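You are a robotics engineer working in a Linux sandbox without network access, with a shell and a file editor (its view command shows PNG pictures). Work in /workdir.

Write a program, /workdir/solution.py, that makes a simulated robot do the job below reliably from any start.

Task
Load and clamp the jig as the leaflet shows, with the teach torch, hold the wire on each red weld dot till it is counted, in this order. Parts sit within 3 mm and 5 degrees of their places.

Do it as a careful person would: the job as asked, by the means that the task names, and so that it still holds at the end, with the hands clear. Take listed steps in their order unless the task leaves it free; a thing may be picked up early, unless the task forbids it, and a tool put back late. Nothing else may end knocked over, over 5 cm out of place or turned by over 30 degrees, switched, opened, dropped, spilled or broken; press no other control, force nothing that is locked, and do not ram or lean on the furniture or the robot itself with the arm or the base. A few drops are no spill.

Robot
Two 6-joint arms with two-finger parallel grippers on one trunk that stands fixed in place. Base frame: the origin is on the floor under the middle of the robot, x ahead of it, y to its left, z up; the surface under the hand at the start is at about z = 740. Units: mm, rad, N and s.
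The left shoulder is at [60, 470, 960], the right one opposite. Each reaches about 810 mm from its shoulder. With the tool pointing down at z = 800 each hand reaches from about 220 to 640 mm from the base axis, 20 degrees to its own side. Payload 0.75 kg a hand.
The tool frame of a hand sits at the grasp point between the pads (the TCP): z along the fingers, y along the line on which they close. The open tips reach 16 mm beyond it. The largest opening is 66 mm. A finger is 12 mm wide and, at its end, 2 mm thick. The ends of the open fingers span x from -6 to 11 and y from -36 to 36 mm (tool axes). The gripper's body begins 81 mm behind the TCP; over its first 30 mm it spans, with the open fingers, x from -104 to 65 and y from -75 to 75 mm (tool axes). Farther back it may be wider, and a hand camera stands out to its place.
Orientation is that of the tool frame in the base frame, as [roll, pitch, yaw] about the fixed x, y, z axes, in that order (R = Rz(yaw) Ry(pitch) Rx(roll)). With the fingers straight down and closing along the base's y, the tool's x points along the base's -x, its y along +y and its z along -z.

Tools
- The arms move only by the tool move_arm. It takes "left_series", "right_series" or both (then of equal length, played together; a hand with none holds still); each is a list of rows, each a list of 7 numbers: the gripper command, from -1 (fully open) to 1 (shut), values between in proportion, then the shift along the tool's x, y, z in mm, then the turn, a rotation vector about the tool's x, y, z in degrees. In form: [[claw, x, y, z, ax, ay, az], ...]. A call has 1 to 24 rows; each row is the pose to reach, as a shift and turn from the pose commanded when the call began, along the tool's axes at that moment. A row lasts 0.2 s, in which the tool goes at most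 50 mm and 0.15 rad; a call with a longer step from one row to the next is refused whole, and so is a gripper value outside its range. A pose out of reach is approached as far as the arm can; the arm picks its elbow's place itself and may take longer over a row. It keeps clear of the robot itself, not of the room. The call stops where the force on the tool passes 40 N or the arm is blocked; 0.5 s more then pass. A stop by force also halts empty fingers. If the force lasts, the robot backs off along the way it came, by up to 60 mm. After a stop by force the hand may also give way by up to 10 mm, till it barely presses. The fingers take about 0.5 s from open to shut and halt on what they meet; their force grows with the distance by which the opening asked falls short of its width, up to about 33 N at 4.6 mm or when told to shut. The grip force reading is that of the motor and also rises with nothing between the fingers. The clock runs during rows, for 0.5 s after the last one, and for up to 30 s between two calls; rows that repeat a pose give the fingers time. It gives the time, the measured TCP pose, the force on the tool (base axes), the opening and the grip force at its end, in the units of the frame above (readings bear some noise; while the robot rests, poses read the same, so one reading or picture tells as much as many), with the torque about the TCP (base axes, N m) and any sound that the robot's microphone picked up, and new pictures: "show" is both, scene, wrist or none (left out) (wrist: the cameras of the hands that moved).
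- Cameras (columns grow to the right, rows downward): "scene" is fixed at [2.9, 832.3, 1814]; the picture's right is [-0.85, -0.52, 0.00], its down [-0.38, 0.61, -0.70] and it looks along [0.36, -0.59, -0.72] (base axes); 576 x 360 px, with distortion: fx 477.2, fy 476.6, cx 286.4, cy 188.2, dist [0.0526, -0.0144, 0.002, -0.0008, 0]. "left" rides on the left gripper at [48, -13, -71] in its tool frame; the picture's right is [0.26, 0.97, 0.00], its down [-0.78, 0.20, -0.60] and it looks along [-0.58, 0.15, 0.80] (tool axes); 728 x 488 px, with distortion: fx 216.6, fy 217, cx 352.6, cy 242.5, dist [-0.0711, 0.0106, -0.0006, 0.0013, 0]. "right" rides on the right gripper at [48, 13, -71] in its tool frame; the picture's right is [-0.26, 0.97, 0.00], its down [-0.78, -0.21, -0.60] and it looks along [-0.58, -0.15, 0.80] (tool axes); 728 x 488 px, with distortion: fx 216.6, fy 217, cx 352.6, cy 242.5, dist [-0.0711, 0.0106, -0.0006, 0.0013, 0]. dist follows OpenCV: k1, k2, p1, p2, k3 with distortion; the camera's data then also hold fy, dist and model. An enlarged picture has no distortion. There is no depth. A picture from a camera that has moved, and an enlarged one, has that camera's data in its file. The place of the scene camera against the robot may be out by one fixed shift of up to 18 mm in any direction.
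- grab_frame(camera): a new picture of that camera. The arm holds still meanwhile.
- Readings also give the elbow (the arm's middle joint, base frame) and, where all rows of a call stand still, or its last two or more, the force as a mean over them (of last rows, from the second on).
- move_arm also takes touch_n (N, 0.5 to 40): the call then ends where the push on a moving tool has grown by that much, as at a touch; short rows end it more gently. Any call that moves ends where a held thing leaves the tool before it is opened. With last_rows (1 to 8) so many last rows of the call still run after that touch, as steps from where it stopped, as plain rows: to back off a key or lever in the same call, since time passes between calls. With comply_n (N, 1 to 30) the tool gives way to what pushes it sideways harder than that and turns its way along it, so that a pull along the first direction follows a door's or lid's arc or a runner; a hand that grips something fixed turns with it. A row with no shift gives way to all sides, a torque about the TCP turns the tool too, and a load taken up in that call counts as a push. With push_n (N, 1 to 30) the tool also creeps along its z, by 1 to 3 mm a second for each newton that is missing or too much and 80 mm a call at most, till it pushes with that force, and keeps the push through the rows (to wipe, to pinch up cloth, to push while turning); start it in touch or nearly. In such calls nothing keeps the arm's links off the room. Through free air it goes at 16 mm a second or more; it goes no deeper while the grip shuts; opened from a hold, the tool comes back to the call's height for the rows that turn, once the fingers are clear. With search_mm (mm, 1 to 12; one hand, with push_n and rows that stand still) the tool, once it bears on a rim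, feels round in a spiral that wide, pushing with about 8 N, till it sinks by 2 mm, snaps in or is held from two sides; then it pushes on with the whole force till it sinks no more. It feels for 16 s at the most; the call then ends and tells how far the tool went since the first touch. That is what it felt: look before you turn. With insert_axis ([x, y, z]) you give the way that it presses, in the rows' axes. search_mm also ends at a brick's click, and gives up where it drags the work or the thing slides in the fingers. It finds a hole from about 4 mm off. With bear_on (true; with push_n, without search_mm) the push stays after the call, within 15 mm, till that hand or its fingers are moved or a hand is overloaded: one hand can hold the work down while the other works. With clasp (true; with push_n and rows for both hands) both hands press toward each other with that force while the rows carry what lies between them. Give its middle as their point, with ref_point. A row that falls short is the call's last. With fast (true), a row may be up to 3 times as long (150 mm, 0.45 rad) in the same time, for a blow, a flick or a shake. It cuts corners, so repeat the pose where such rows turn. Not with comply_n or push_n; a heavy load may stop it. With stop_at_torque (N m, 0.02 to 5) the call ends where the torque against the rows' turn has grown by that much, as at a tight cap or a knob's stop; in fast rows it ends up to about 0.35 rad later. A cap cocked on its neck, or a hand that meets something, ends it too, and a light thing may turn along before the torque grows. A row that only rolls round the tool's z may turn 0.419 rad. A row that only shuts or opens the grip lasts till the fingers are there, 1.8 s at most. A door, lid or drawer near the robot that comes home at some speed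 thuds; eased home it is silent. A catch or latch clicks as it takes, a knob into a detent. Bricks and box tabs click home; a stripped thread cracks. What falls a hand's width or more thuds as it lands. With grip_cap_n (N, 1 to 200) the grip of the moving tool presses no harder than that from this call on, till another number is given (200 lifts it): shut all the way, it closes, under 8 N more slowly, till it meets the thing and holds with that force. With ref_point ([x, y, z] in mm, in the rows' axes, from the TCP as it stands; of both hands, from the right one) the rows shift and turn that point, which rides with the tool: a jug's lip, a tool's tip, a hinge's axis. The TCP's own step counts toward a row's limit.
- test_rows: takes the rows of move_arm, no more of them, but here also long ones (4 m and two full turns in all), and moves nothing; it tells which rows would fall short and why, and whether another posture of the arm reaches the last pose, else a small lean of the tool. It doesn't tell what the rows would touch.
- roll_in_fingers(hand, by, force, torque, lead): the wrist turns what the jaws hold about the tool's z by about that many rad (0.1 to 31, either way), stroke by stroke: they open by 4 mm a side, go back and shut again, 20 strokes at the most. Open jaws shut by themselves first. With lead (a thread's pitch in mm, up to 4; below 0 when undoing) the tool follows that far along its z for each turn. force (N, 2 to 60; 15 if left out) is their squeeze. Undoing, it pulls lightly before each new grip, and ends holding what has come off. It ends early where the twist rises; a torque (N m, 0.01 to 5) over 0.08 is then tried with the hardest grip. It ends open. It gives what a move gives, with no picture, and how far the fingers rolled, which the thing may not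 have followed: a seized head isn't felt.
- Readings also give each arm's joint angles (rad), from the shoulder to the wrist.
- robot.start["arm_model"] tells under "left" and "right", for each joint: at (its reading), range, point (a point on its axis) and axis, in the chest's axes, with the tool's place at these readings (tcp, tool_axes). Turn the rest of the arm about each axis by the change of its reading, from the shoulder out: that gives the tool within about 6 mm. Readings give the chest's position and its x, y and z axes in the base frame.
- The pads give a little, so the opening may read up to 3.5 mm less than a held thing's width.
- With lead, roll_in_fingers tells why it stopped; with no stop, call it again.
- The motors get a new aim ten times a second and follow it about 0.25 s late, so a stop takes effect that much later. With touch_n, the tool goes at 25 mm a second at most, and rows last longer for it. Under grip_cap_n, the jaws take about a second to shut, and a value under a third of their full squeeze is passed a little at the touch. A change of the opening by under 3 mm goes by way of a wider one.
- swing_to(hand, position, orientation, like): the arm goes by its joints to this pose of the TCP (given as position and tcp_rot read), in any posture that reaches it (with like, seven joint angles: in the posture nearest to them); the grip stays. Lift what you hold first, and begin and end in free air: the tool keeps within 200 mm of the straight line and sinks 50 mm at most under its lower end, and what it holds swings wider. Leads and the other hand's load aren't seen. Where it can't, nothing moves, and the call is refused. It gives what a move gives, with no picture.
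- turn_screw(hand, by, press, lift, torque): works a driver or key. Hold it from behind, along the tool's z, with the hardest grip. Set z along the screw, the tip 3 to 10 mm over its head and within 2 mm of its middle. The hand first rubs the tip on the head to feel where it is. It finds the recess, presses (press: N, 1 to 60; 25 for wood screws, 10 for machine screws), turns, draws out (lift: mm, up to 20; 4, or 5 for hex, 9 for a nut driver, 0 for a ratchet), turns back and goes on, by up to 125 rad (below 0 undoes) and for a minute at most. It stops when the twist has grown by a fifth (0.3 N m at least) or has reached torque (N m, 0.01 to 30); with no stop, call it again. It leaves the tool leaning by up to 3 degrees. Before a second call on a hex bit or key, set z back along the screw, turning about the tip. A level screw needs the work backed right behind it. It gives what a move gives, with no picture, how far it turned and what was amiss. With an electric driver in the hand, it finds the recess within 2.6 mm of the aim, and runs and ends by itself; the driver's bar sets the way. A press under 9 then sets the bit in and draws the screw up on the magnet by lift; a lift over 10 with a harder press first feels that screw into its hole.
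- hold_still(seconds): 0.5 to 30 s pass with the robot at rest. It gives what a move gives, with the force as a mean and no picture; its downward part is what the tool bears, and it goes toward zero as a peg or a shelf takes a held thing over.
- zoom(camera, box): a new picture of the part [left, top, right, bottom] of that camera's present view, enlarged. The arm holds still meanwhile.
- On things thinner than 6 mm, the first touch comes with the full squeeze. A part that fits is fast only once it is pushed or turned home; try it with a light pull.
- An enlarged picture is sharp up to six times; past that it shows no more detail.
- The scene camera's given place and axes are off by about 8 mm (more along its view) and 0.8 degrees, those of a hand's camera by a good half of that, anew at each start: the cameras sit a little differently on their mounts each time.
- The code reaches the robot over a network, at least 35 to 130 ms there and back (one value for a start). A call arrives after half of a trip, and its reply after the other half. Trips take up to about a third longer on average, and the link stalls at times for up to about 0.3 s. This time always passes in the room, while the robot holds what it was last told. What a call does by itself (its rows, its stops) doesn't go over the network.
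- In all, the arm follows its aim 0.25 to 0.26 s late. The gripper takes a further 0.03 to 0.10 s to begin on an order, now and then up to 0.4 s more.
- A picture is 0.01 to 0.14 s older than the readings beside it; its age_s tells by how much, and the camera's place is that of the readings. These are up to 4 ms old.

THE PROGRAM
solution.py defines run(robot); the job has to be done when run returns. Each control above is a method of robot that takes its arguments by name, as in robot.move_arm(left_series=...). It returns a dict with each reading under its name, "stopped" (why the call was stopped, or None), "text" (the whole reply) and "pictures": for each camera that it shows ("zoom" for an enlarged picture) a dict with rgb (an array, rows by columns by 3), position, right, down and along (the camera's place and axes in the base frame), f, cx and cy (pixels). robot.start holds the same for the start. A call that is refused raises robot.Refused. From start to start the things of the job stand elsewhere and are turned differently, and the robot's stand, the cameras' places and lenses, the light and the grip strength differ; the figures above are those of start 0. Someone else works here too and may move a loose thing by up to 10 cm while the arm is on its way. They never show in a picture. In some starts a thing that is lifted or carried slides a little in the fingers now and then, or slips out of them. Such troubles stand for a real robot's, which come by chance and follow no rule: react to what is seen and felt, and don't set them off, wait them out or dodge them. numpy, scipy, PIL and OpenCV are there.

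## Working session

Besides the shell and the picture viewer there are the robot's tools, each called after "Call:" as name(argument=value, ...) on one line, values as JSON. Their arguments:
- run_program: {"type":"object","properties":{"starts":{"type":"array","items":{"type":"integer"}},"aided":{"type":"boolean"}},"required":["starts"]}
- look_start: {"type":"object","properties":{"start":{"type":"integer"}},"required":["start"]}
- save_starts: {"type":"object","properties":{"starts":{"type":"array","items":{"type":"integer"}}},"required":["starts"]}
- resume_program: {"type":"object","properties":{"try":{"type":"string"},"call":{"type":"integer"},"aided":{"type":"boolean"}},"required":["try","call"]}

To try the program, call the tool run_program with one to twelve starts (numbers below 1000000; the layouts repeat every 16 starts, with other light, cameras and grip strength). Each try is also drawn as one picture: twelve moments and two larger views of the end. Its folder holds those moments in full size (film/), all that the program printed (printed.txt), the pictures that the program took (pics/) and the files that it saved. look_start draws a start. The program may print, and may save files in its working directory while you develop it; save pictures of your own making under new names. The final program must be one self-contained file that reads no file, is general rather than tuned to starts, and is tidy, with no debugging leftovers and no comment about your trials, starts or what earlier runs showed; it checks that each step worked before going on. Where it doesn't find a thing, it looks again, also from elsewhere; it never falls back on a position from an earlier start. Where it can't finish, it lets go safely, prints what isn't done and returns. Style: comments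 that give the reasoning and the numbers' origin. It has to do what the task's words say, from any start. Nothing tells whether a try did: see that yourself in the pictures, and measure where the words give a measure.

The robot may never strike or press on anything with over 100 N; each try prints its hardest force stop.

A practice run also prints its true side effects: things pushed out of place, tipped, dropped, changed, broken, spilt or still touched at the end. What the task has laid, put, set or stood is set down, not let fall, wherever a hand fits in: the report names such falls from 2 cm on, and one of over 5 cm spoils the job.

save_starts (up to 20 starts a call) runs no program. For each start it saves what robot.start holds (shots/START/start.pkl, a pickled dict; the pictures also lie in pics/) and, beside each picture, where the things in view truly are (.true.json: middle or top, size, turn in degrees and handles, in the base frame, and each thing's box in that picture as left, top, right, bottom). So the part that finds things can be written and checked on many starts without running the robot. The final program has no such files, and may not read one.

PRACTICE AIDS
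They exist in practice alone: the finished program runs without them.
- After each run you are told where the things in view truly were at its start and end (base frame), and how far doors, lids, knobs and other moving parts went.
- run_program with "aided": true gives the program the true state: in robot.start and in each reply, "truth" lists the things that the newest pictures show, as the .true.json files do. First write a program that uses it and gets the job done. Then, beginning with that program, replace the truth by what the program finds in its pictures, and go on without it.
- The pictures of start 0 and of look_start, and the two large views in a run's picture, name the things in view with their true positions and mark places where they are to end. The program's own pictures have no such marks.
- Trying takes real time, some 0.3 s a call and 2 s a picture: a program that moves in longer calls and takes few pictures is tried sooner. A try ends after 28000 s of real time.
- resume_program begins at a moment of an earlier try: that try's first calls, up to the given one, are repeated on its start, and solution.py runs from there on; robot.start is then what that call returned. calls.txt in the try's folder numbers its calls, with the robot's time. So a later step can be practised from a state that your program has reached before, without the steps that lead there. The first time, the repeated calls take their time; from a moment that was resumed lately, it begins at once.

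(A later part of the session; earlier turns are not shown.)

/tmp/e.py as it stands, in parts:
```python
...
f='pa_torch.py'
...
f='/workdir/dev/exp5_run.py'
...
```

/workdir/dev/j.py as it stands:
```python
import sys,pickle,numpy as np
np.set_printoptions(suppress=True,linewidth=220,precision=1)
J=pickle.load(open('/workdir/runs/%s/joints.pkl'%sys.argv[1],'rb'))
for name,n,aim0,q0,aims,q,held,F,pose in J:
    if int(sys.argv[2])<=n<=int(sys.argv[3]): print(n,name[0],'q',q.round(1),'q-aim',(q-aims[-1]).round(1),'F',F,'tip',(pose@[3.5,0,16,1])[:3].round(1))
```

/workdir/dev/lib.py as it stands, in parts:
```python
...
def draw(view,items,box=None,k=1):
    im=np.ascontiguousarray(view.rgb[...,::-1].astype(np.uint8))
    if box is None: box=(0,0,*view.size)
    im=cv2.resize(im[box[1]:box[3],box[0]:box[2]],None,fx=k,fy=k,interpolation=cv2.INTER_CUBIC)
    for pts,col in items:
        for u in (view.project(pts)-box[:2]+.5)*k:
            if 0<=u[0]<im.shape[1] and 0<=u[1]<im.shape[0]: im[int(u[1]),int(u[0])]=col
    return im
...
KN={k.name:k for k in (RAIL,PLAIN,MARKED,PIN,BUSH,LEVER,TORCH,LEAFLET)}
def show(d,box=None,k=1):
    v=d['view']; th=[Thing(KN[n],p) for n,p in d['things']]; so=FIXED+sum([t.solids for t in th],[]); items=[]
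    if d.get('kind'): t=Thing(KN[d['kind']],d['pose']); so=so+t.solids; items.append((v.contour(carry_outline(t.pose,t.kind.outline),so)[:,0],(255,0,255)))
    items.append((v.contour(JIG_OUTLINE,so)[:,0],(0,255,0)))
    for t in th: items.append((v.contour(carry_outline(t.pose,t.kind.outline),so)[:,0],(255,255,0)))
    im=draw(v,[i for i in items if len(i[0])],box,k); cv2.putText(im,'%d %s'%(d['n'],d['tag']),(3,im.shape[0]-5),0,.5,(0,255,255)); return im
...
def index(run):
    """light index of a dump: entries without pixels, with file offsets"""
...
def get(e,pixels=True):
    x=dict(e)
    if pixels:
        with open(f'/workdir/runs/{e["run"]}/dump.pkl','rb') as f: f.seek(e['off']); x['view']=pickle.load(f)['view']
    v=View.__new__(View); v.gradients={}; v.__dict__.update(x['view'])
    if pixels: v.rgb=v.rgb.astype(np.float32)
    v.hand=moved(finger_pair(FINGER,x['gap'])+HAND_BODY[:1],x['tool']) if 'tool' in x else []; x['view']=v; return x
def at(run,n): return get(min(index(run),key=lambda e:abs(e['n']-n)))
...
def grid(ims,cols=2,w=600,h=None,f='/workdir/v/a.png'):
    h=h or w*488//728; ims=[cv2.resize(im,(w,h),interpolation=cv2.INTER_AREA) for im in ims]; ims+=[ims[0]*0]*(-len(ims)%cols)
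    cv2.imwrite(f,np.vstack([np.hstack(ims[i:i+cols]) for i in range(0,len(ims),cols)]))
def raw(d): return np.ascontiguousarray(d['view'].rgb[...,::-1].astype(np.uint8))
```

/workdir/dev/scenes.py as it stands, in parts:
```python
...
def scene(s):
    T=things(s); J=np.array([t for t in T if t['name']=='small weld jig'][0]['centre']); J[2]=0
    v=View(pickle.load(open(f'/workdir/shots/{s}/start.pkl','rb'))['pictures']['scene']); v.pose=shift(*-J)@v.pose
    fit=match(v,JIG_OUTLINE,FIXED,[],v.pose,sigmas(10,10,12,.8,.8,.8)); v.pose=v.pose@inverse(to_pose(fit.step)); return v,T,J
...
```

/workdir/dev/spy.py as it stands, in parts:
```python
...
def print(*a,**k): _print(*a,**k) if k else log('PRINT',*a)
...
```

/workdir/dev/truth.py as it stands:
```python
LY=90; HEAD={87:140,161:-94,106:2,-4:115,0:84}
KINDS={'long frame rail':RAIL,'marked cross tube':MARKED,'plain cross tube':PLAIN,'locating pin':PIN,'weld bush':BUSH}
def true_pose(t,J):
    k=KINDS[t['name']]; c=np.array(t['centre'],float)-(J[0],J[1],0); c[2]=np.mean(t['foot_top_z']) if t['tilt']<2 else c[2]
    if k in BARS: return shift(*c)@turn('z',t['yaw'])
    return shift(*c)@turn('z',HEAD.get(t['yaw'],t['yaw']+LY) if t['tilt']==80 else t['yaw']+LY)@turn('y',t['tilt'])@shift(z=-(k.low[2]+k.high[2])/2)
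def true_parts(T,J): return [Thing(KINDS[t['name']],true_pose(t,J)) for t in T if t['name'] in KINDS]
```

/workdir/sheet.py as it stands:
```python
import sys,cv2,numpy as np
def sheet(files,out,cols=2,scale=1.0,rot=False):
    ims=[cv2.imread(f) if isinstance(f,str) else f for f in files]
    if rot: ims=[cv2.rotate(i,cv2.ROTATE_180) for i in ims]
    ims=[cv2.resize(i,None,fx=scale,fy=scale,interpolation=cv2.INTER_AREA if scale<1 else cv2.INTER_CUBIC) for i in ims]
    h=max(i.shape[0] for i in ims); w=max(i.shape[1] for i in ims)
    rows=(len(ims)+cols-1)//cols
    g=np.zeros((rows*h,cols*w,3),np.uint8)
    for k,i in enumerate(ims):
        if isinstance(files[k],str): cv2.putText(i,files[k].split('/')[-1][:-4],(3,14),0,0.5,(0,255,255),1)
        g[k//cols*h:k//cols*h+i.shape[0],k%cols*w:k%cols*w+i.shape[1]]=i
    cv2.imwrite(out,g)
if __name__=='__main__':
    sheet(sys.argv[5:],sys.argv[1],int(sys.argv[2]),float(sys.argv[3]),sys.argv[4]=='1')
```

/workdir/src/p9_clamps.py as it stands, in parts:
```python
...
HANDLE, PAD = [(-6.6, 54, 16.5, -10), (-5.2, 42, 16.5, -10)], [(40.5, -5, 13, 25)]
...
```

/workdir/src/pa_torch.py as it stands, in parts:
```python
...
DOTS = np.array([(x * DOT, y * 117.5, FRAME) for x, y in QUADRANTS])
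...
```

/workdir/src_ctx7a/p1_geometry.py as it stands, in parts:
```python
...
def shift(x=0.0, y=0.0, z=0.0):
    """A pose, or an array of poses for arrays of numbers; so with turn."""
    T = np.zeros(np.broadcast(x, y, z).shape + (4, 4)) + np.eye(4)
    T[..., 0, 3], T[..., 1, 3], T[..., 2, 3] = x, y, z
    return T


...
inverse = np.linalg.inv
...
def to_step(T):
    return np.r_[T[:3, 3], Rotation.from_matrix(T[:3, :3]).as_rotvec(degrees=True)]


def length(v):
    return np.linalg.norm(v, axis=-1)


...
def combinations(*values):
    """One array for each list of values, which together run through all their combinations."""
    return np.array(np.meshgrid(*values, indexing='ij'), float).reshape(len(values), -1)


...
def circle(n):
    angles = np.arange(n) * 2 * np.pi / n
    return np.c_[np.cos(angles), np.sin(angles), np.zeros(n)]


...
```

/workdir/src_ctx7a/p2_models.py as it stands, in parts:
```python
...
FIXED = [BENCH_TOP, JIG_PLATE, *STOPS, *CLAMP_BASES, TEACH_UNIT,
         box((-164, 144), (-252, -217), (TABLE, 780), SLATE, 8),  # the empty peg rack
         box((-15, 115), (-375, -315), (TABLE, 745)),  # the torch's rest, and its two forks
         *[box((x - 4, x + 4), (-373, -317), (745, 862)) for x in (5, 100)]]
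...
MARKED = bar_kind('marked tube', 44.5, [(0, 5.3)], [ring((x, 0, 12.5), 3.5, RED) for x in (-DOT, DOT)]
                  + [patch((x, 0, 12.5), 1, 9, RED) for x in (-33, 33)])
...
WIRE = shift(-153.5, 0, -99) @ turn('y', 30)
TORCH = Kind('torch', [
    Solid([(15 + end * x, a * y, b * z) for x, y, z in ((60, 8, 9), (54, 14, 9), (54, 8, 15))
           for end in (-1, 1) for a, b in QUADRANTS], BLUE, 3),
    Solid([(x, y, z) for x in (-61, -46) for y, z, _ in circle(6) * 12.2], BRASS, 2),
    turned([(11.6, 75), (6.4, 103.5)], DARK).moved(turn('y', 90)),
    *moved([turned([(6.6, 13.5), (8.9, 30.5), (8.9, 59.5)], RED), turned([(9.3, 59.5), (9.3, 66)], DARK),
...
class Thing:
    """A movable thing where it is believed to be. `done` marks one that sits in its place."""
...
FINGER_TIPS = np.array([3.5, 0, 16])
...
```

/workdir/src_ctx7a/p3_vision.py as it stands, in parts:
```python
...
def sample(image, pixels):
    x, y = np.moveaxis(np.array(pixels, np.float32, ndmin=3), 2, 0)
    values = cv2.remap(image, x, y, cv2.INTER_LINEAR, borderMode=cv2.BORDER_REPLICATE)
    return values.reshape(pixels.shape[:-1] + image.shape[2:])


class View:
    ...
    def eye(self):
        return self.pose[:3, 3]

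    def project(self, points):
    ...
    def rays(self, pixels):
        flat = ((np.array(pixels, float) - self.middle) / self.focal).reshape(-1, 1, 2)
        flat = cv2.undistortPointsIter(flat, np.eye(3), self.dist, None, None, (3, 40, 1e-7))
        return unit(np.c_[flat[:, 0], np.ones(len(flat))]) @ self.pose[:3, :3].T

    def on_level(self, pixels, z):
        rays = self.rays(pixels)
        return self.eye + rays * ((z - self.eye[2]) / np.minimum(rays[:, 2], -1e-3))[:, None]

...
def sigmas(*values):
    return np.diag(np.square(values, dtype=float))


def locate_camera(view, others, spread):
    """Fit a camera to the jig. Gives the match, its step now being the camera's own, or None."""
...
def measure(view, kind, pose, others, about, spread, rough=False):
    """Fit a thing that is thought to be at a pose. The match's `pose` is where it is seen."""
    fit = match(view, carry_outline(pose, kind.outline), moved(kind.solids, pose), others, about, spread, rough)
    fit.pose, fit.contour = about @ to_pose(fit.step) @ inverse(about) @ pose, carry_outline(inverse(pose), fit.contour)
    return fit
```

```bash
cd /workdir/dev; ./lg 015_start16 | cut -c1-200
```

```text
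14 lever (1, 1) c(0.75 13.8) 100.7 0.93 [100.0, 100.0]
14 swing right 13 [[53.0, 59.0, 54.0, -67.0, 40.0, 108.0], [49.0, 56.0, 53.0, -22.0, 41.0, 52.0]]
32 lever (1, 1) c(0.82 1.0) 38.4 0.94 [41.9, 100.0]
32 swing right 16.5 [[48.0, 60.0, 53.0, -57.0, 27.0, 84.0], [51.0, 57.0, 52.0, -48.0, 38.0, 66.0]]
41 !! heard: click {'heard': 'click'}
47 lever (1, 1) c(0.78 1.2) 0.0 0.93 [0.2, 100.0]
50 lever (1, -1) c(0.76 0.6) 98.8 0.92 [100.0, 0.2]
50 swing right 13 [[46.0, 50.0, 60.0, -38.0, 46.0, 67.0], [46.0, 51.0, 60.0, -24.0, 52.0, 58.0]]
64 lever (1, -1) c(0.84 0.3) 35.5 0.94 [37.4, 0.2]
64 swing right 16.5 [[39.0, 50.0, 61.0, -15.0, 34.0, -140.0], [43.0, 49.0, 61.0, -24.0, 46.0, -139.0]]
75 !! heard: click {'heard': 'click'}
81 lever (1, -1) c(0.70 1.0) 0.4 0.93 [-0.0, 0.2]
84 lever (-1, 1) c(0.83 0.8) 100.7 0.93 [100.0, 100.0]
84 swing right 16.5 [[62.0, 49.0, 65.0, -3.0, 65.0, -116.0], [62.0, 44.0, 63.0, -19.0, 64.0, -109.0]]
94 !! heard: click {'heard': 'click'}
99 lever (-1, 1) c(0.82 0.8) 0.2 0.94 [-0.0, 100.0]
102 lever (-1, -1) c(0.85 0.2) 100.7 0.92 [-0.0, 100.0]
102 swing right 16.5 [[57.0, 37.0, 89.0, -3.0, 52.0, -120.0], [57.0, 30.0, 88.0, -20.0, 53.0, -111.0]]
111 !! heard: click {'heard': 'click'}
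116 lever (-1, -1) c(0.83 0.3) 0.2 0.92 [-0.0, -0.0]
116 TORCH [9 0 9.7 0 -159 0] [(-104.0, 15.0), (-32.0, 3.0), (-110.0, 21.0), (-80.0, 6.0)]
128 seen c(0.87 0.9) 0.7848526509452818 [-.6 .9 -.6 -.1 .1 0] gap 27.7
130 grip c(0.90 0.3) 0.75/1 mv 1.8 [39 -344 891.4] 
134 grip c(0.89 0.5) 0.84/1 mv 1.5 [-74.1 -293.4 848] 
144 probe [0 0 0] own [.8 .6 -1.6] scene [1.5 1.1 2.2] tilt 50 [-0.4, 0.2, 4.3]
151 probe [0 0 0] own [-.2 1.1 -2.1] scene [.5 2.4 1.4] tilt 45 [1.2, 1.2, 4.6]
157 probe [0 0 0] own [-2.5 3.7 -1.8] scene [-2.1 5.5 2.5] tilt 39 [3.2, -0.5, 4.0]
164 probe [0 0 0] own [-1.5 1.8 -3] scene [.1 3.3 1.2] tilt 34 [1.2, -0.1, 3.1]
172 probe [0 0 0] own [-3.5 1.3 -3.9] scene [-.3 2.7 -2.3] tilt 27 [2.4, -1.2, 4.6]
183 probe [0 0 0] own [-.1 -2.1 -3.9] scene [3.5 -.1 -1.4] tilt 16 [-2.1, -2.7, 0.7]
191 grip c(0.81 0.1) 0.83/1 mv 5.3 [57.5 -206.1 952.1] 
203 probe [0 9 0] own [1.6 8 -1.9] scene [.5 9.9 .2] tilt 7 [25.9, 13.0, -1.1]
209 probe [0 7 0] own [-.3 7.5 -2.6] scene [0 7.6 -2.5] tilt 6 [0.1, -0.8, 3.2]
220 probe [0 5.5 0] own [-.8 6.2 -3.1] scene [-1.8 9.2 -.3] tilt 8 [2.6, 0.2, 2.3]
227 probe [0 4 0] own [-1.2 4.5 -3.7] scene [-1.9 7.6 -.9] tilt 7 [4.0, 0.3, 3.8]
234 probe [0 2.5 0] own [.3 1.5 -2.1] scene [.8 3.3 -1.4] tilt 6 [3.4, 1.5, 2.3]
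241 probe [0 0 0] own [.4 .4 -.4] scene [.4 2.3 0.9] tilt 7 [2.4, 1.4, 2.5]
249 grip c(0.68 0.3) 0.79/1 mv 2.9 [-2.9 -9.5 937.9] 
261 probe [0 0 10] own [-1.1 .5 9.5] scene [-.6 -.3 9.2] tilt 21 [3.0, 2.4, 2.9]
270 probe [0 0 7.5] own [.2 -1.4 6.5] scene [.4 -1.9 6.6] tilt 20 [-6.0, -6.4, -2.0]
275 probe [0 0 5.5] own [0 -2 1.2] scene [.2 -2.3 1.5] tilt 21 [-10.1, -11.0, -4.0]
279 probe [0 0 3.5] own [.8 .2 4] scene [1.4 -.4 4.2] tilt 21 [-20.1, -19.4, -6.3]
290 probe [0 0 2] own [-.4 -1.1 .4] scene [.2 -1.7 .6] tilt 21 [20.3, 19.8, -1.9]
294 probe [0 0 0] own [.6 -.5 -3.8] scene [1.3 -.1 -2.4] tilt 22 [5.0, 4.6, 3.9]
302 grip c(0.75 0.2) 0.82/1 mv 2.9 [-69.8 -.8 940.6] 
314 probe [0 0 0] own [1 .6 .9] scene [1.3 .1 .7] tilt 15 [18.7, 23.5, -0.7]
321 probe [0 0 0] own [1.4 2.6 -2.6] scene [2 1.9 -2.7] tilt 15 [-4.5, -5.9, -0.1]
331 grip c(0.89 0.6) 0.81/1 mv 3.1 [40.8 -341.2 892.1] 
337 seen 0.7670691557920589 [.3 1.1 -.1 .8 0 -.4] [(array([ 16., -344., 817.]), 180.0, 1)]
339 END 1363.2 [14 13 3 3 2 3 0 1] 49.248774691
```

```bash
cd /workdir/dev; export OMP_NUM_THREADS=1 OPENBLAS_NUM_THREADS=1; cat > /tmp/s.py <<'E'
import sys; sys.path.insert(0,'/workdir/dev')
from lib import *
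I=[e for e in index('015_start16') if e['n']>115 and e.get('side')=='scene']
ims=[]
for e in I:
    d=get(e,False); v=d['view']; c=v.on_level([v.size/2],820)[0]
    if c[0]>330: 
        d=get(e); im=raw(d); cv2.putText(im,str(e['n']),(5,50),0,1.6,(0,255,255),3); ims.append(im)
print(len(ims),ims[0].shape); grid(ims,6,210,131)
E
python3 /tmp/s.py
```

```text
25 (358, 576, 3)
```

View /workdir/v/a.png

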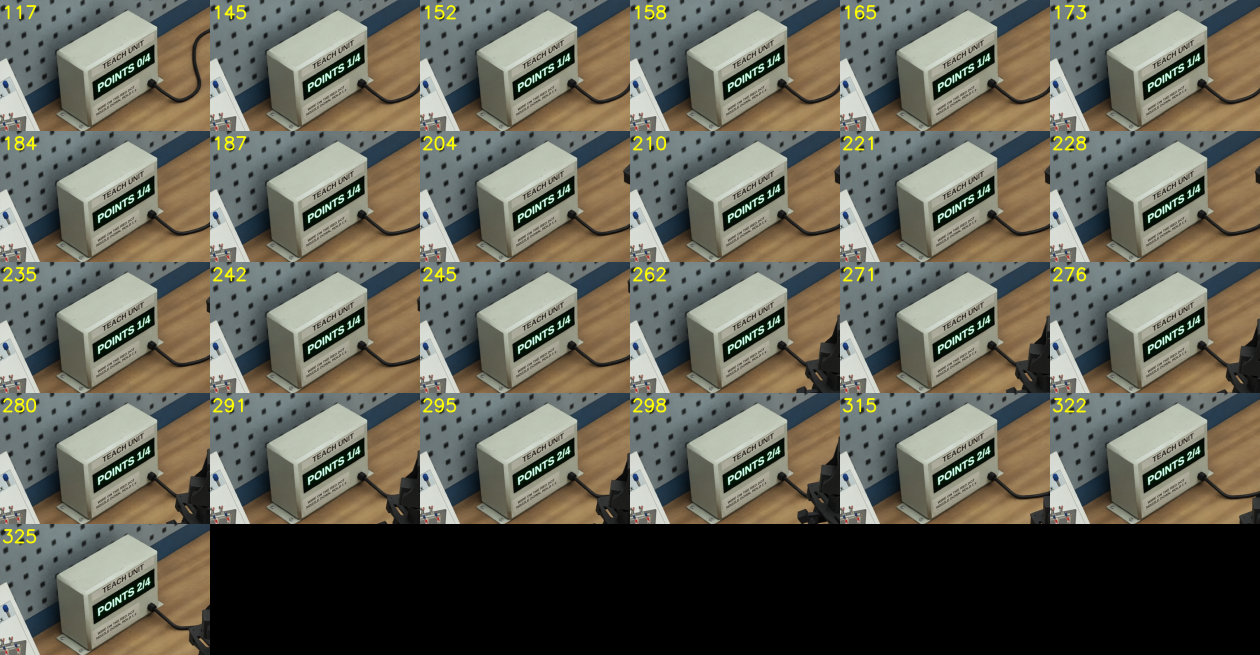

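```bash
cd /workdir/dev; export OMP_NUM_THREADS=1 OPENBLAS_NUM_THREADS=1
cat > /tmp/s.py <<'E'
import sys; sys.path.insert(0,'/workdir/dev')
from lib import *
ims=[]
for n,k in ((144,1),(151,1),(172,1),(183,1),(227,3),(234,3),(241,3),(275,2),(290,2),(294,2),(314,0),(321,0)):
    d=at('015_start16',n); v=d['view']; u=v.project(DOTS[k]+(0,0,8)).astype(int); b=(u[0]-40,u[1]-40,u[0]+40,u[1]+40)
    T=dict(d['things'])['torch']
    im=draw(v,[(np.array([(T@WIRE)[:3,3]]),(0,255,0)),(DOTS[k]+circle(8)*3.5,(255,255,0))],b,4); cv2.putText(im,str(n),(5,20),0,.7,(0,255,255),2); ims.append(im)
grid(ims,4,320,320)
E
python3 /tmp/s.py
```

```text
(no output)
```

View /workdir/v/a.png

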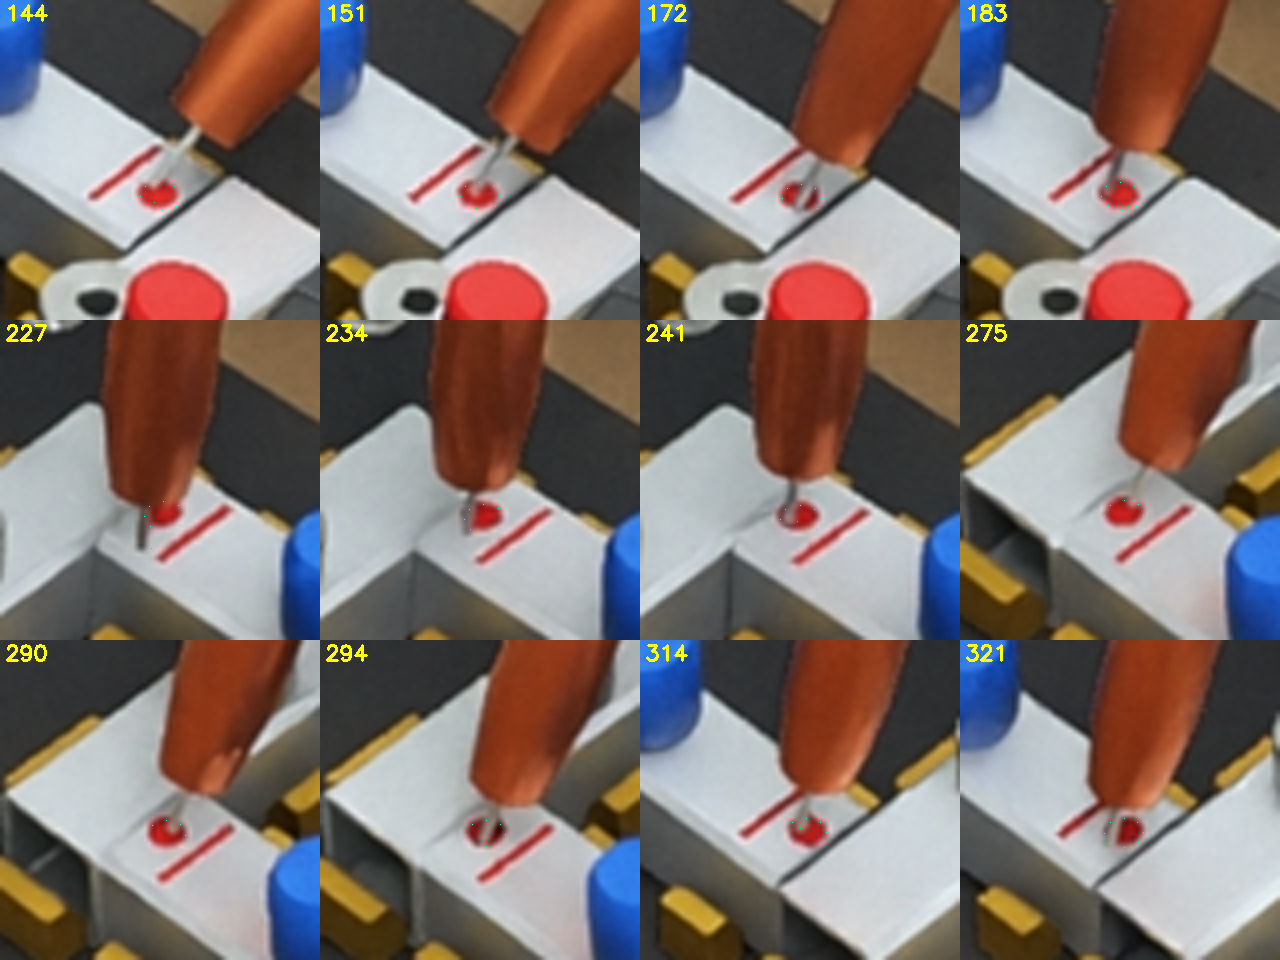

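```bash
cd /workdir/dev; export OMP_NUM_THREADS=1 OPENBLAS_NUM_THREADS=1; cat > /tmp/s.py <<'E'
import sys; sys.path.insert(0,'/workdir/dev')
from lib import *
print([(e['n'],e['tag'][:5]) for e in index('015_start16') if e['n']>116 and e['side']!='scene'])
grid([show(at('015_start16',n)) for n in (133,190,248,249)],2,640)
E
python3 /tmp/s.py
```

```text
[(121, 'see_t'), (129, 'check'), (130, 'zoom'), (133, 'check'), (134, 'zoom'), (190, 'check'), (191, 'zoom'), (248, 'check'), (249, 'zoom'), (301, 'check'), (302, 'zoom'), (330, 'check'), (331, 'zoom'), (337, 'see_t')]
```

View /workdir/v/a.png

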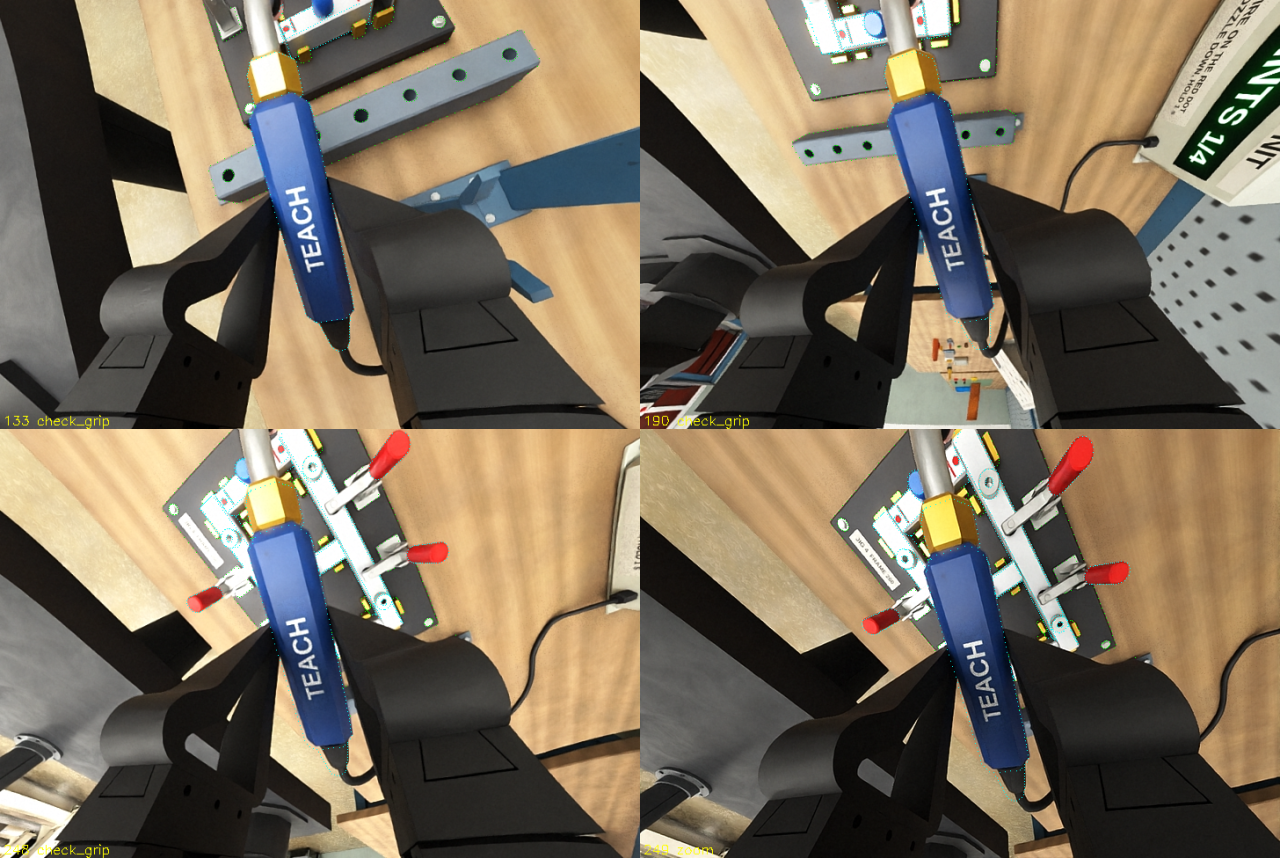

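```bash
cd /workdir/dev; export OMP_NUM_THREADS=1 OPENBLAS_NUM_THREADS=1; cat > /tmp/s.py <<'E'
import sys; sys.path.insert(0,'/workdir/dev')
from lib import *
R='015_start16'
tips={144:(1,152,190),151:(1,153,194),172:(1,160,208),183:(1,148,198),227:(3,142,228),234:(3,148,212),241:(3,146,202),275:(2,172,182),290:(2,172,192),294:(2,167,204),314:(0,163,189),321:(0,150,204)}
for n,(k,x,y) in tips.items():
    d=at(R,n); v=d['view']; u=v.project(DOTS[k]+(0,0,8)).astype(int); px=np.array([x,y])/4-.5+u-40
    th=[Thing(KN[a],p) for a,p in d['things']]; T=dict(d['things'])['torch']; w=(T@WIRE)[:3,3]
    p0=v.project(DOTS[k]); f=locate_camera(v,sum([t.solids for t in th],[]),sigmas(.3,.3,.3,.03,.03,.03))
    tube=min([t for t in th if t.kind is MARKED],key=lambda t:length(t.place-DOTS[k])); ft=measure(v,MARKED,tube.pose,FIXED+sum([t.solids for t in th if t is not tube],[]),tube.pose,sigmas(1,1,.05,.05,.05,.7))
    print(n,'own',w-DOTS[k],'seen at own z',v.on_level([px],w[2])[0]-DOTS[k],'at 781',v.on_level([px],781)[0][:2]-DOTS[k][:2],'cal',f and round(f.share,2),v.project(DOTS[k])-p0,'tube',ft.step[[0,1,5]],round(ft.share,2),v.rays([px])[0])
g0=None
for n in (130,134,191,249,302,331):
    d=at(R,n); T=dict(d['things'])['torch']; pads=d['tool']@shift(*FINGER_TIPS)
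    for _ in range(2): f=measure(d['view'],TORCH,T,FIXED,pads,sigmas(2.5,.5,3,2,2.5,1)); T=f.pose
    G=inverse(pads)@T; g0=G if g0 is None else g0
    print(n,to_step(inverse(g0)@G),(inverse(g0)@G@WIRE)[:3,3],round(f.share,2))
E
python3 /tmp/s.py; python3 j.py 015_start16 291 295;  python3 j.py 015_start16 179 185
```

```text
144 own [ 0.78  0.56 -1.55] seen at own z [ 3.02 -1.31 -1.55] at 781 [ 2.03 -0.08] cal 0.74 [-0.1  -0.14] tube [ 0.64 -0.21 -0.13] 0.67 [ 0.45 -0.56 -0.7 ]
151 own [-0.19  1.09 -2.14] seen at own z [ 2.64 -1.12 -2.14] at 781 [1.27 0.57] cal 0.73 [ 0.01 -0.14] tube [ 0.72 -0.09 -0.13] 0.68 [ 0.45 -0.56 -0.7 ]
172 own [-3.46  1.33 -3.85] seen at own z [ 1.16 -0.84 -3.85] at 781 [-1.29  2.2 ] cal 0.74 [ 0.04 -0.1 ] tube [ 0.67 -0.14 -0.12] 0.61 [ 0.45 -0.56 -0.7 ]
183 own [-0.13 -2.09 -3.91] seen at own z [ 3.83 -0.95 -3.91] at 781 [1.35 2.13] cal 0.74 [ 0.11 -0.22] tube [ 0.69  0.01 -0.24] 0.62 [ 0.45 -0.55 -0.7 ]
227 own [-1.19  4.53 -3.74] seen at own z [-0.06  5.64 -3.74] at 781 [-2.66  8.58] cal 0.78 [-0.02 -0.12] tube [ 0.67 -0.18 -0.21] 0.63 [ 0.48 -0.54 -0.69]
234 own [ 0.34  1.52 -2.11] seen at own z [ 1.2   2.89 -2.11] at 781 [-0.27  4.56] cal 0.79 [ 0.07 -0.21] tube [ 0.61 -0.05 -0.08] 0.63 [ 0.48 -0.54 -0.69]
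241 own [ 0.38  0.42 -0.4 ] seen at own z [ 1.63  2.1  -0.4 ] at 781 [1.35 2.42] cal 0.78 [ 0.11 -0.2 ] tube [ 0.63 -0.14 -0.26] 0.64 [ 0.48 -0.54 -0.69]
275 own [-0.   -1.96  1.22] seen at own z [ 0.51 -2.58  1.22] at 781 [ 1.36 -3.33] cal 0.72 [-0.08  0.12] tube [ 0.38 -0.6  -0.17] 0.64 [ 0.51 -0.45 -0.73]
290 own [-0.42 -1.1   0.36] seen at own z [-0.29 -1.13  0.36] at 781 [-0.04 -1.35] cal 0.72 [0.06 0.14] tube [ 0.34 -0.6  -0.14] 0.66 [ 0.51 -0.45 -0.73]
294 own [ 0.57 -0.52 -3.8 ] seen at own z [ 0.98 -0.94 -3.8 ] at 781 [-1.66  1.39] cal 0.72 [0.01 0.04] tube [ 0.3  -0.5  -0.06] 0.66 [ 0.51 -0.45 -0.73]
314 own [1.01 0.6  0.92] seen at own z [0.72 0.17 0.92] at 781 [ 1.3 -0.4] cal 0.55 [-0.03  0.22] tube [ 0.34 -0.48 -0.16] 0.69 [ 0.48 -0.46 -0.75]
321 own [ 1.45  2.62 -2.56] seen at own z [ 1.72  1.82 -2.56] at 781 [0.09 3.39] cal 0.55 [-0.1   0.31] tube [ 0.33 -0.55 -0.17] 0.64 [ 0.48 -0.46 -0.75]
130 [-0.  0. -0.  0.  0. -0.] [-153.5    0.   -99. ] 0.75
134 [-0.25 -0.01 -0.1  -0.32 -0.27  0.08] [-153.27   -0.77  -99.83] 0.85
191 [-0.13 -0.01 -0.12 -0.18  2.77  0.03] [-158.23   -0.38  -91.58] 0.82
249 [-0.04 -0.04 -0.21 -0.17  3.58  0.04] [-159.42   -0.43  -89.44] 0.8
302 [-0.11 -0.06 -0.13  0.01  4.57  0.07] [-161.02   -0.23  -86.57] 0.82
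331 [-0.05  0.01  0.2  -0.75  5.15  0.09] [-161.82   -1.44  -84.61] 0.81
292 r q [ 44.2  45.6  47.9   3.2  77.3 155.6] q-aim [ 0.   0.3  0.6 -0.1 -0.3  0.2] F [5.9, 5.9, 5.5] tip [ -4.9 -10.5 896.1]
293 r q [ 44.3  45.7  48.    3.1  77.3 155.6] q-aim [ 0.   0.3  0.7 -0.1 -0.3  0.2] F [5.0, 4.6, 3.9] tip [ -5.1 -10.7 895.2]
179 r q [ 26.2   9.8 101.3   3.3  64.6 127.1] q-aim [ 0.1  2.5  0.7 -0.  -0.3 -0.4] F [9.0, 5.0, -8.5] tip [ -61.4 -237.7  923.8]
180 r q [ 26.1   9.7 101.6   3.   64.2 127.1] q-aim [-0.   2.3  0.   0.3  0.2 -0.3] F [16.5, 8.3, -1.3] tip [ -60.8 -239.2  923.2]
181 r q [ 26.2  10.7 103.    2.7  61.8 126.7] q-aim [-0.2  0.3  0.2 -0.1 -0.1 -0.1] F [3.1, 1.4, 3.4] tip [ -60.7 -240.3  909. ]
182 r q [ 26.2  10.8 103.    2.8  61.9 126.5] q-aim [-0.3  0.4  0.3  0.1 -0.  -0.2] F [-2.1, -2.7, 0.7] tip [ -61.1 -240.3  908.2]
185 r q [ 26.2   9.8 102.    2.7  64.2 126.7] q-aim [-0.2  2.5  1.2  0.3 -0.1 -0.3] F [-0.2, -0.8, -14.1] tip [ -62.9 -240.8  920.3]
```

```bash
cd /workdir/dev; export OMP_NUM_THREADS=1 OPENBLAS_NUM_THREADS=1; cat > /tmp/s.py <<'E'
import sys; sys.path.insert(0,'/workdir/dev')
from lib import *
R='015_start16'; ims=[]
ys,zs=np.arange(-90,-320,-.5),np.arange(880,790,-.5)
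for n in (117,145,295,190):
  for X in (370,374):
    v=at(R,n)['view']; P=combinations([X],zs,ys).T[:,[0,2,1]]
    im=sample(v.rgb,v.project(P).reshape(len(zs),len(ys),2)); lit=(im[...,1]>150)&(im[...,1]-im[...,0]>20); r,c=np.nonzero(lit); print(n,X,ys[c.min()],ys[c.max()],zs[r.min()],zs[r.max()])
    ims.append(im[...,::-1].astype(np.uint8))
grid(ims,2,460,180)
E
python3 /tmp/s.py; fc-list | grep -i -E "liberation|arial|dejavu" | head -3; python3 -c "import PIL; print(PIL.__version__)"
```

```text
117 370 -133.5 -278.0 836.0 816.0
117 374 -137.0 -282.0 832.0 812.0
145 370 -133.5 -278.0 836.0 816.0
145 374 -137.0 -282.0 832.0 812.0
295 370 -133.5 -278.0 836.0 816.0
295 374 -137.0 -282.0 832.0 812.0
190 370 -168.0 -274.5 880.0 815.5
190 374 -168.5 -276.0 880.0 812.5
12.3.0bash: fc-list: command not found
```

View /workdir/v/a.png

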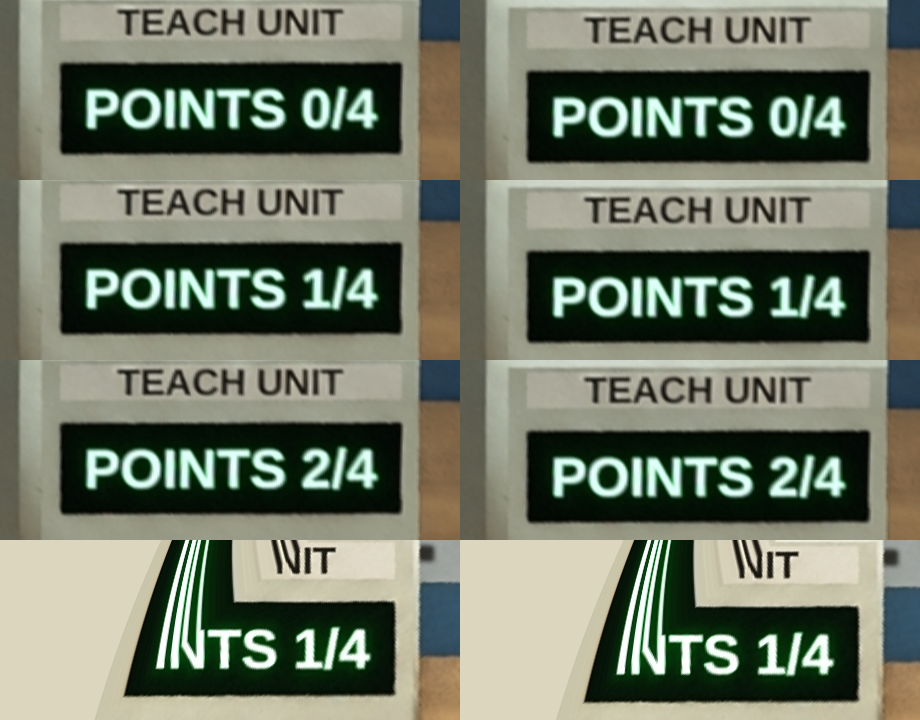

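```bash
cd /workdir/dev; export OMP_NUM_THREADS=1 OPENBLAS_NUM_THREADS=1; cat scenes.py | head -20; cat > /tmp/s.py <<'E'
import sys; sys.path.insert(0,'/workdir/dev')
from scenes import *
DIGITS = [[(6, 1), (3, 3), (2, 10), (3, 17), (6, 18), (10, 17), (11, 10), (10, 3), (6, 1)],
          [(2, 5), (7, 1), (7, 18), (2, 18), (12, 18)],
          [(2, 5), (4, 1), (9, 1), (11, 6), (2, 16), (2, 18), (12, 18)],
          [(2, 4), (4, 1), (9, 1), (11, 6), (6, 9), (11, 12), (10, 18), (4, 18), (1, 15)],
          [(10, 18), (10, 1), (8, 1), (1, 14), (13, 14)]]
def rd(view):
    ys, zs = range(-220, -290, -1), range(855, 805, -1)
    face = sample(view.rgb, view.project(combinations([365], ys, zs).T.reshape(len(ys), len(zs), 3)))[..., 1].T
    S=[]
    for digit in DIGITS:
        strokes = [np.add(digit, 3), np.array([(19, 22), (23, 3)]), np.add(DIGITS[4], (25, 3))]
        text = cv2.GaussianBlur(cv2.polylines(np.zeros((26, 43), np.float32), strokes, False, 1, 2),(0,0),1)
        S.append(cv2.matchTemplate(face, text, cv2.TM_CCOEFF_NORMED).max())
    return np.array(S)
for n in (117,145,295,322,190,248): print(n,rd(at('015_start16',n)['view']))
ims=[]
for s in sorted(map(int,os.listdir('/workdir/shots'))):
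    v,T,J=scene(s); u=v.project(np.array([365,-255,830.])); print(s,J[:2],v.eye.round(),u.round(),rd(v).max().round(2),end=' | ' if s%2 else '\n')
E
python3 /tmp/s.py
```

```text
import sys; sys.path.insert(0,'/workdir/dev')
from lib import *
from layouts import things
def scene(s):
    T=things(s); J=np.array([t for t in T if t['name']=='small weld jig'][0]['centre']); J[2]=0
    v=View(pickle.load(open(f'/workdir/shots/{s}/start.pkl','rb'))['pictures']['scene']); v.pose=shift(*-J)@v.pose
    fit=match(v,JIG_OUTLINE,FIXED,[],v.pose,sigmas(10,10,12,.8,.8,.8)); v.pose=v.pose@inverse(to_pose(fit.step)); return v,T,J
if __name__=='__main__':
    ims=[]
    for s in range(16):
        v,T,J=scene(s); print(s,[(t['name'],np.array(t['centre'])-J,t['yaw'],t['size']) for t in T if t['name'] not in KINDS and 'clamp' not in t['name'] and 'jig' not in t['name'] and 'torch' not in t['name']])
        xs,ys=np.arange(520,-320,-3.),np.arange(760,-700,-3.); im=np.ascontiguousarray(from_above(v,740,xs,ys)[0][...,::-1].astype(np.uint8))
        P=lambda x,y:(int((760-y)/3),int((520-x)/3))
        cv2.line(im,P(225,450),P(245,20),(0,0,255)); cv2.line(im,P(370,-90),P(370,-315),(0,0,255)); cv2.line(im,P(-215,700),P(-215,-700),(0,255,0)); cv2.putText(im,str(s),(3,14),0,.5,(0,255,255)); ims.append(im)
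    sheet(ims,'/workdir/v/a.png',4)
117 [0.95 0.7  0.79 0.83 0.79]
145 [0.71 0.96 0.82 0.81 0.71]
295 [0.81 0.82 0.94 0.87 0.73]
322 [0.81 0.82 0.94 0.87 0.73]
190 [0.7  0.95 0.83 0.8  0.69]
248 [0.31 0.28 0.29 0.3  0.27]
0 [480. -40.] [-475.  876. 1816.] [252.  92.] 0.5
1 [ 530. -190.] [-534.  899. 1803.] [221.  97.] 0.46 | 2 [480. -40.] [-323.  745. 1384.] [267.  97.] 0.44
3 [480. -40.] [-338. -549. 1574.] [461. 199.] 0.47 | 4 [ 480. -140.] [-620. -686. 2269.] [414. 188.] 0.51
5 [430. -90.] [-219.  104. 1854.] [290.  42.] 0.49 | 6 [530. -90.] [-342.  775. 1478.] [212. 111.] 0.47
7 [480.  60.] [ -80. -742. 1394.] [498. 265.] 0.47 | 8 [480. -40.] [-181.  727. 1537.] [198. 106.] 0.49
9 [ 480. -140.] [-392. -650. 1414.] [488. 191.] 0.49 | 10 [430. 110.] [-409.  730. 1391.] [276.  52.] 0.47
11 [ 480. -240.] [-423. -697. 1386.] [453. 166.] 0.47 | 12 [530. -90.] [-261. 1155. 1656.] [200. 115.] 0.53
13 [480.  60.] [-519.  991. 1541.] [242. 112.] 0.49 | 14 [480.  60.] [-291. -522. 1685.] [469. 226.] 0.49
15 [ 430. -190.] [ -504. -1280.  1901.] [432. 202.] 0.5 | 17 [ 530. -190.] [-233.  638. 1662.] [215. 105.] 0.49 | 18 [480. -40.] [-404. -463. 1663.] [430. 172.] 0.48
26 [430. 110.] [-309.  601. 1583.] [237.  84.] 0.46
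27 [ 480. -240.] [-640.  814. 1794.] [232.  93.] 0.5 | 29 [480.  60.] [-242.  778. 1413.] [239. 110.] 0.5 | 33 [ 530. -190.] [-625. -941. 2231.] [418. 208.] 0.52 | 34 [480. -40.] [-235.  732. 1469.] [247. 112.] 0.5
42 [430. 110.] [-265.  746. 1486.] [230.  91.] 0.5
43 [ 480. -240.] [-532.  627. 1992.] [247.  76.] 0.53 | 45 [480.  60.] [-283.  520. 1642.] [244.  97.] 0.5 | 
```

```bash
cd /workdir/dev; export OMP_NUM_THREADS=1 OPENBLAS_NUM_THREADS=1; cat > /tmp/s.py <<'E'
import sys; sys.path.insert(0,'/workdir/dev')
from lib import *
grid([raw(at('015_start16',n)) for n in (188,246,299,326,328,339)],3,440,275)
E
python3 /tmp/s.py; grep -h "left the tool" ../runs/01[03]*/log.txt | cut -c1-130; grep -c "left the tool" ../runs/01[03]*/log.txt
```

```text
../runs/010_start0/log.txt:0
../runs/010_start1/log.txt:0
../runs/010_start10/log.txt:0
../runs/010_start13/log.txt:0
../runs/010_start14/log.txt:0
../runs/010_start2/log.txt:0
../runs/010_start6/log.txt:0
../runs/010_start9/log.txt:0
../runs/013_start16/log.txt:0
../runs/013_start25/log.txt:0
../runs/013_start26/log.txt:0
../runs/013_start29/log.txt:0
```

View /workdir/v/a.png

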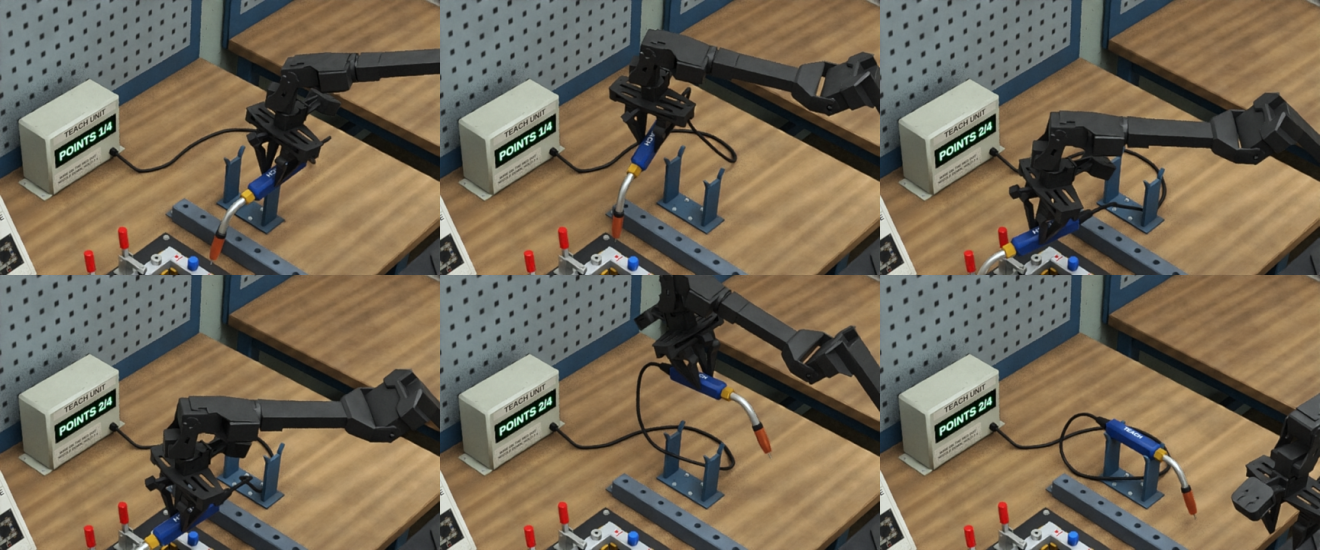

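```bash
cd /workdir/dev; grep -i -h -B2 -A3 "slip" ../runs/01[0-3]*/log.txt | cut -c1-190 | head -30; grep -h '!!' ../runs/01[0-3]*/log.txt | sed 's/^[^!]*!!//; s/row [0-9]*//; s/[0-9.]\+/N/g' | cut -c1-150 | sort | uniq -c | sort -rn | head; cat ../runs/015_start16/printed.txt | head
```

```text
[149 528]  grip c(0.73 1.0) 0.87/1 mv 9.1 [ 57.42  -0.56 795.51] T[0.42 0.44 0.51] 2/0
[152 537]  grip c(0.74 0.1) 0.89/1 mv 0.3 [ 59.05  -2.56 799.2 ] T[0.05 0.44 0.7 ] 0/0
[153 538] PRINT Trying again: the rail slipped out of the fingers.
[160 564]  spot right c(0.79 0.2) zooms 3 ra[57. -1.]T[ 0.24 -0.52  0.  ] 0/0
[165 587]  spot right c(0.85 0.1) zooms 3
[170 610]  spot right c(0.77 0.1) zooms 3
    523  move_arm None stops so far: N, the hardest at N N
     20  stopped in  (right hand): the force on the tool passed its limit at N N 
     18  stopped in  (left hand): the force on the tool passed its limit at N N 
     14  move_arm stopped in  (left hand): the force on the tool passed its limit at N N (the readings are from after the stop); the commanded pose is now the
     12  move_arm None left hand out of reach, approached as far as the arm can:  (row N: joint N at its end (N is at the shoulder); short by N mm and N rad)
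     11  move_arm stopped in  (right hand): the force on the tool passed its limit at N N (the readings are from after the stop); the commanded pose is now th
     11  move_arm None right hand out of reach, approached as far as the arm can:  (row N: joint N at its end (N is at the shoulder); short by N mm and N rad)
     10  move_arm None left hand out of reach, approached as far as the arm can:  (row N: the arm would meet the robot's body; short by N mm and N rad) | stop
     10  move_arm None left hand out of reach, approached as far as the arm can:  (row N: the arm would meet the robot's body; short by N mm and N rad)
      9   right hand out of reach, approached as far as the arm can:  (row N: the arm would meet the robot's body; short by N mm and N rad) 
```

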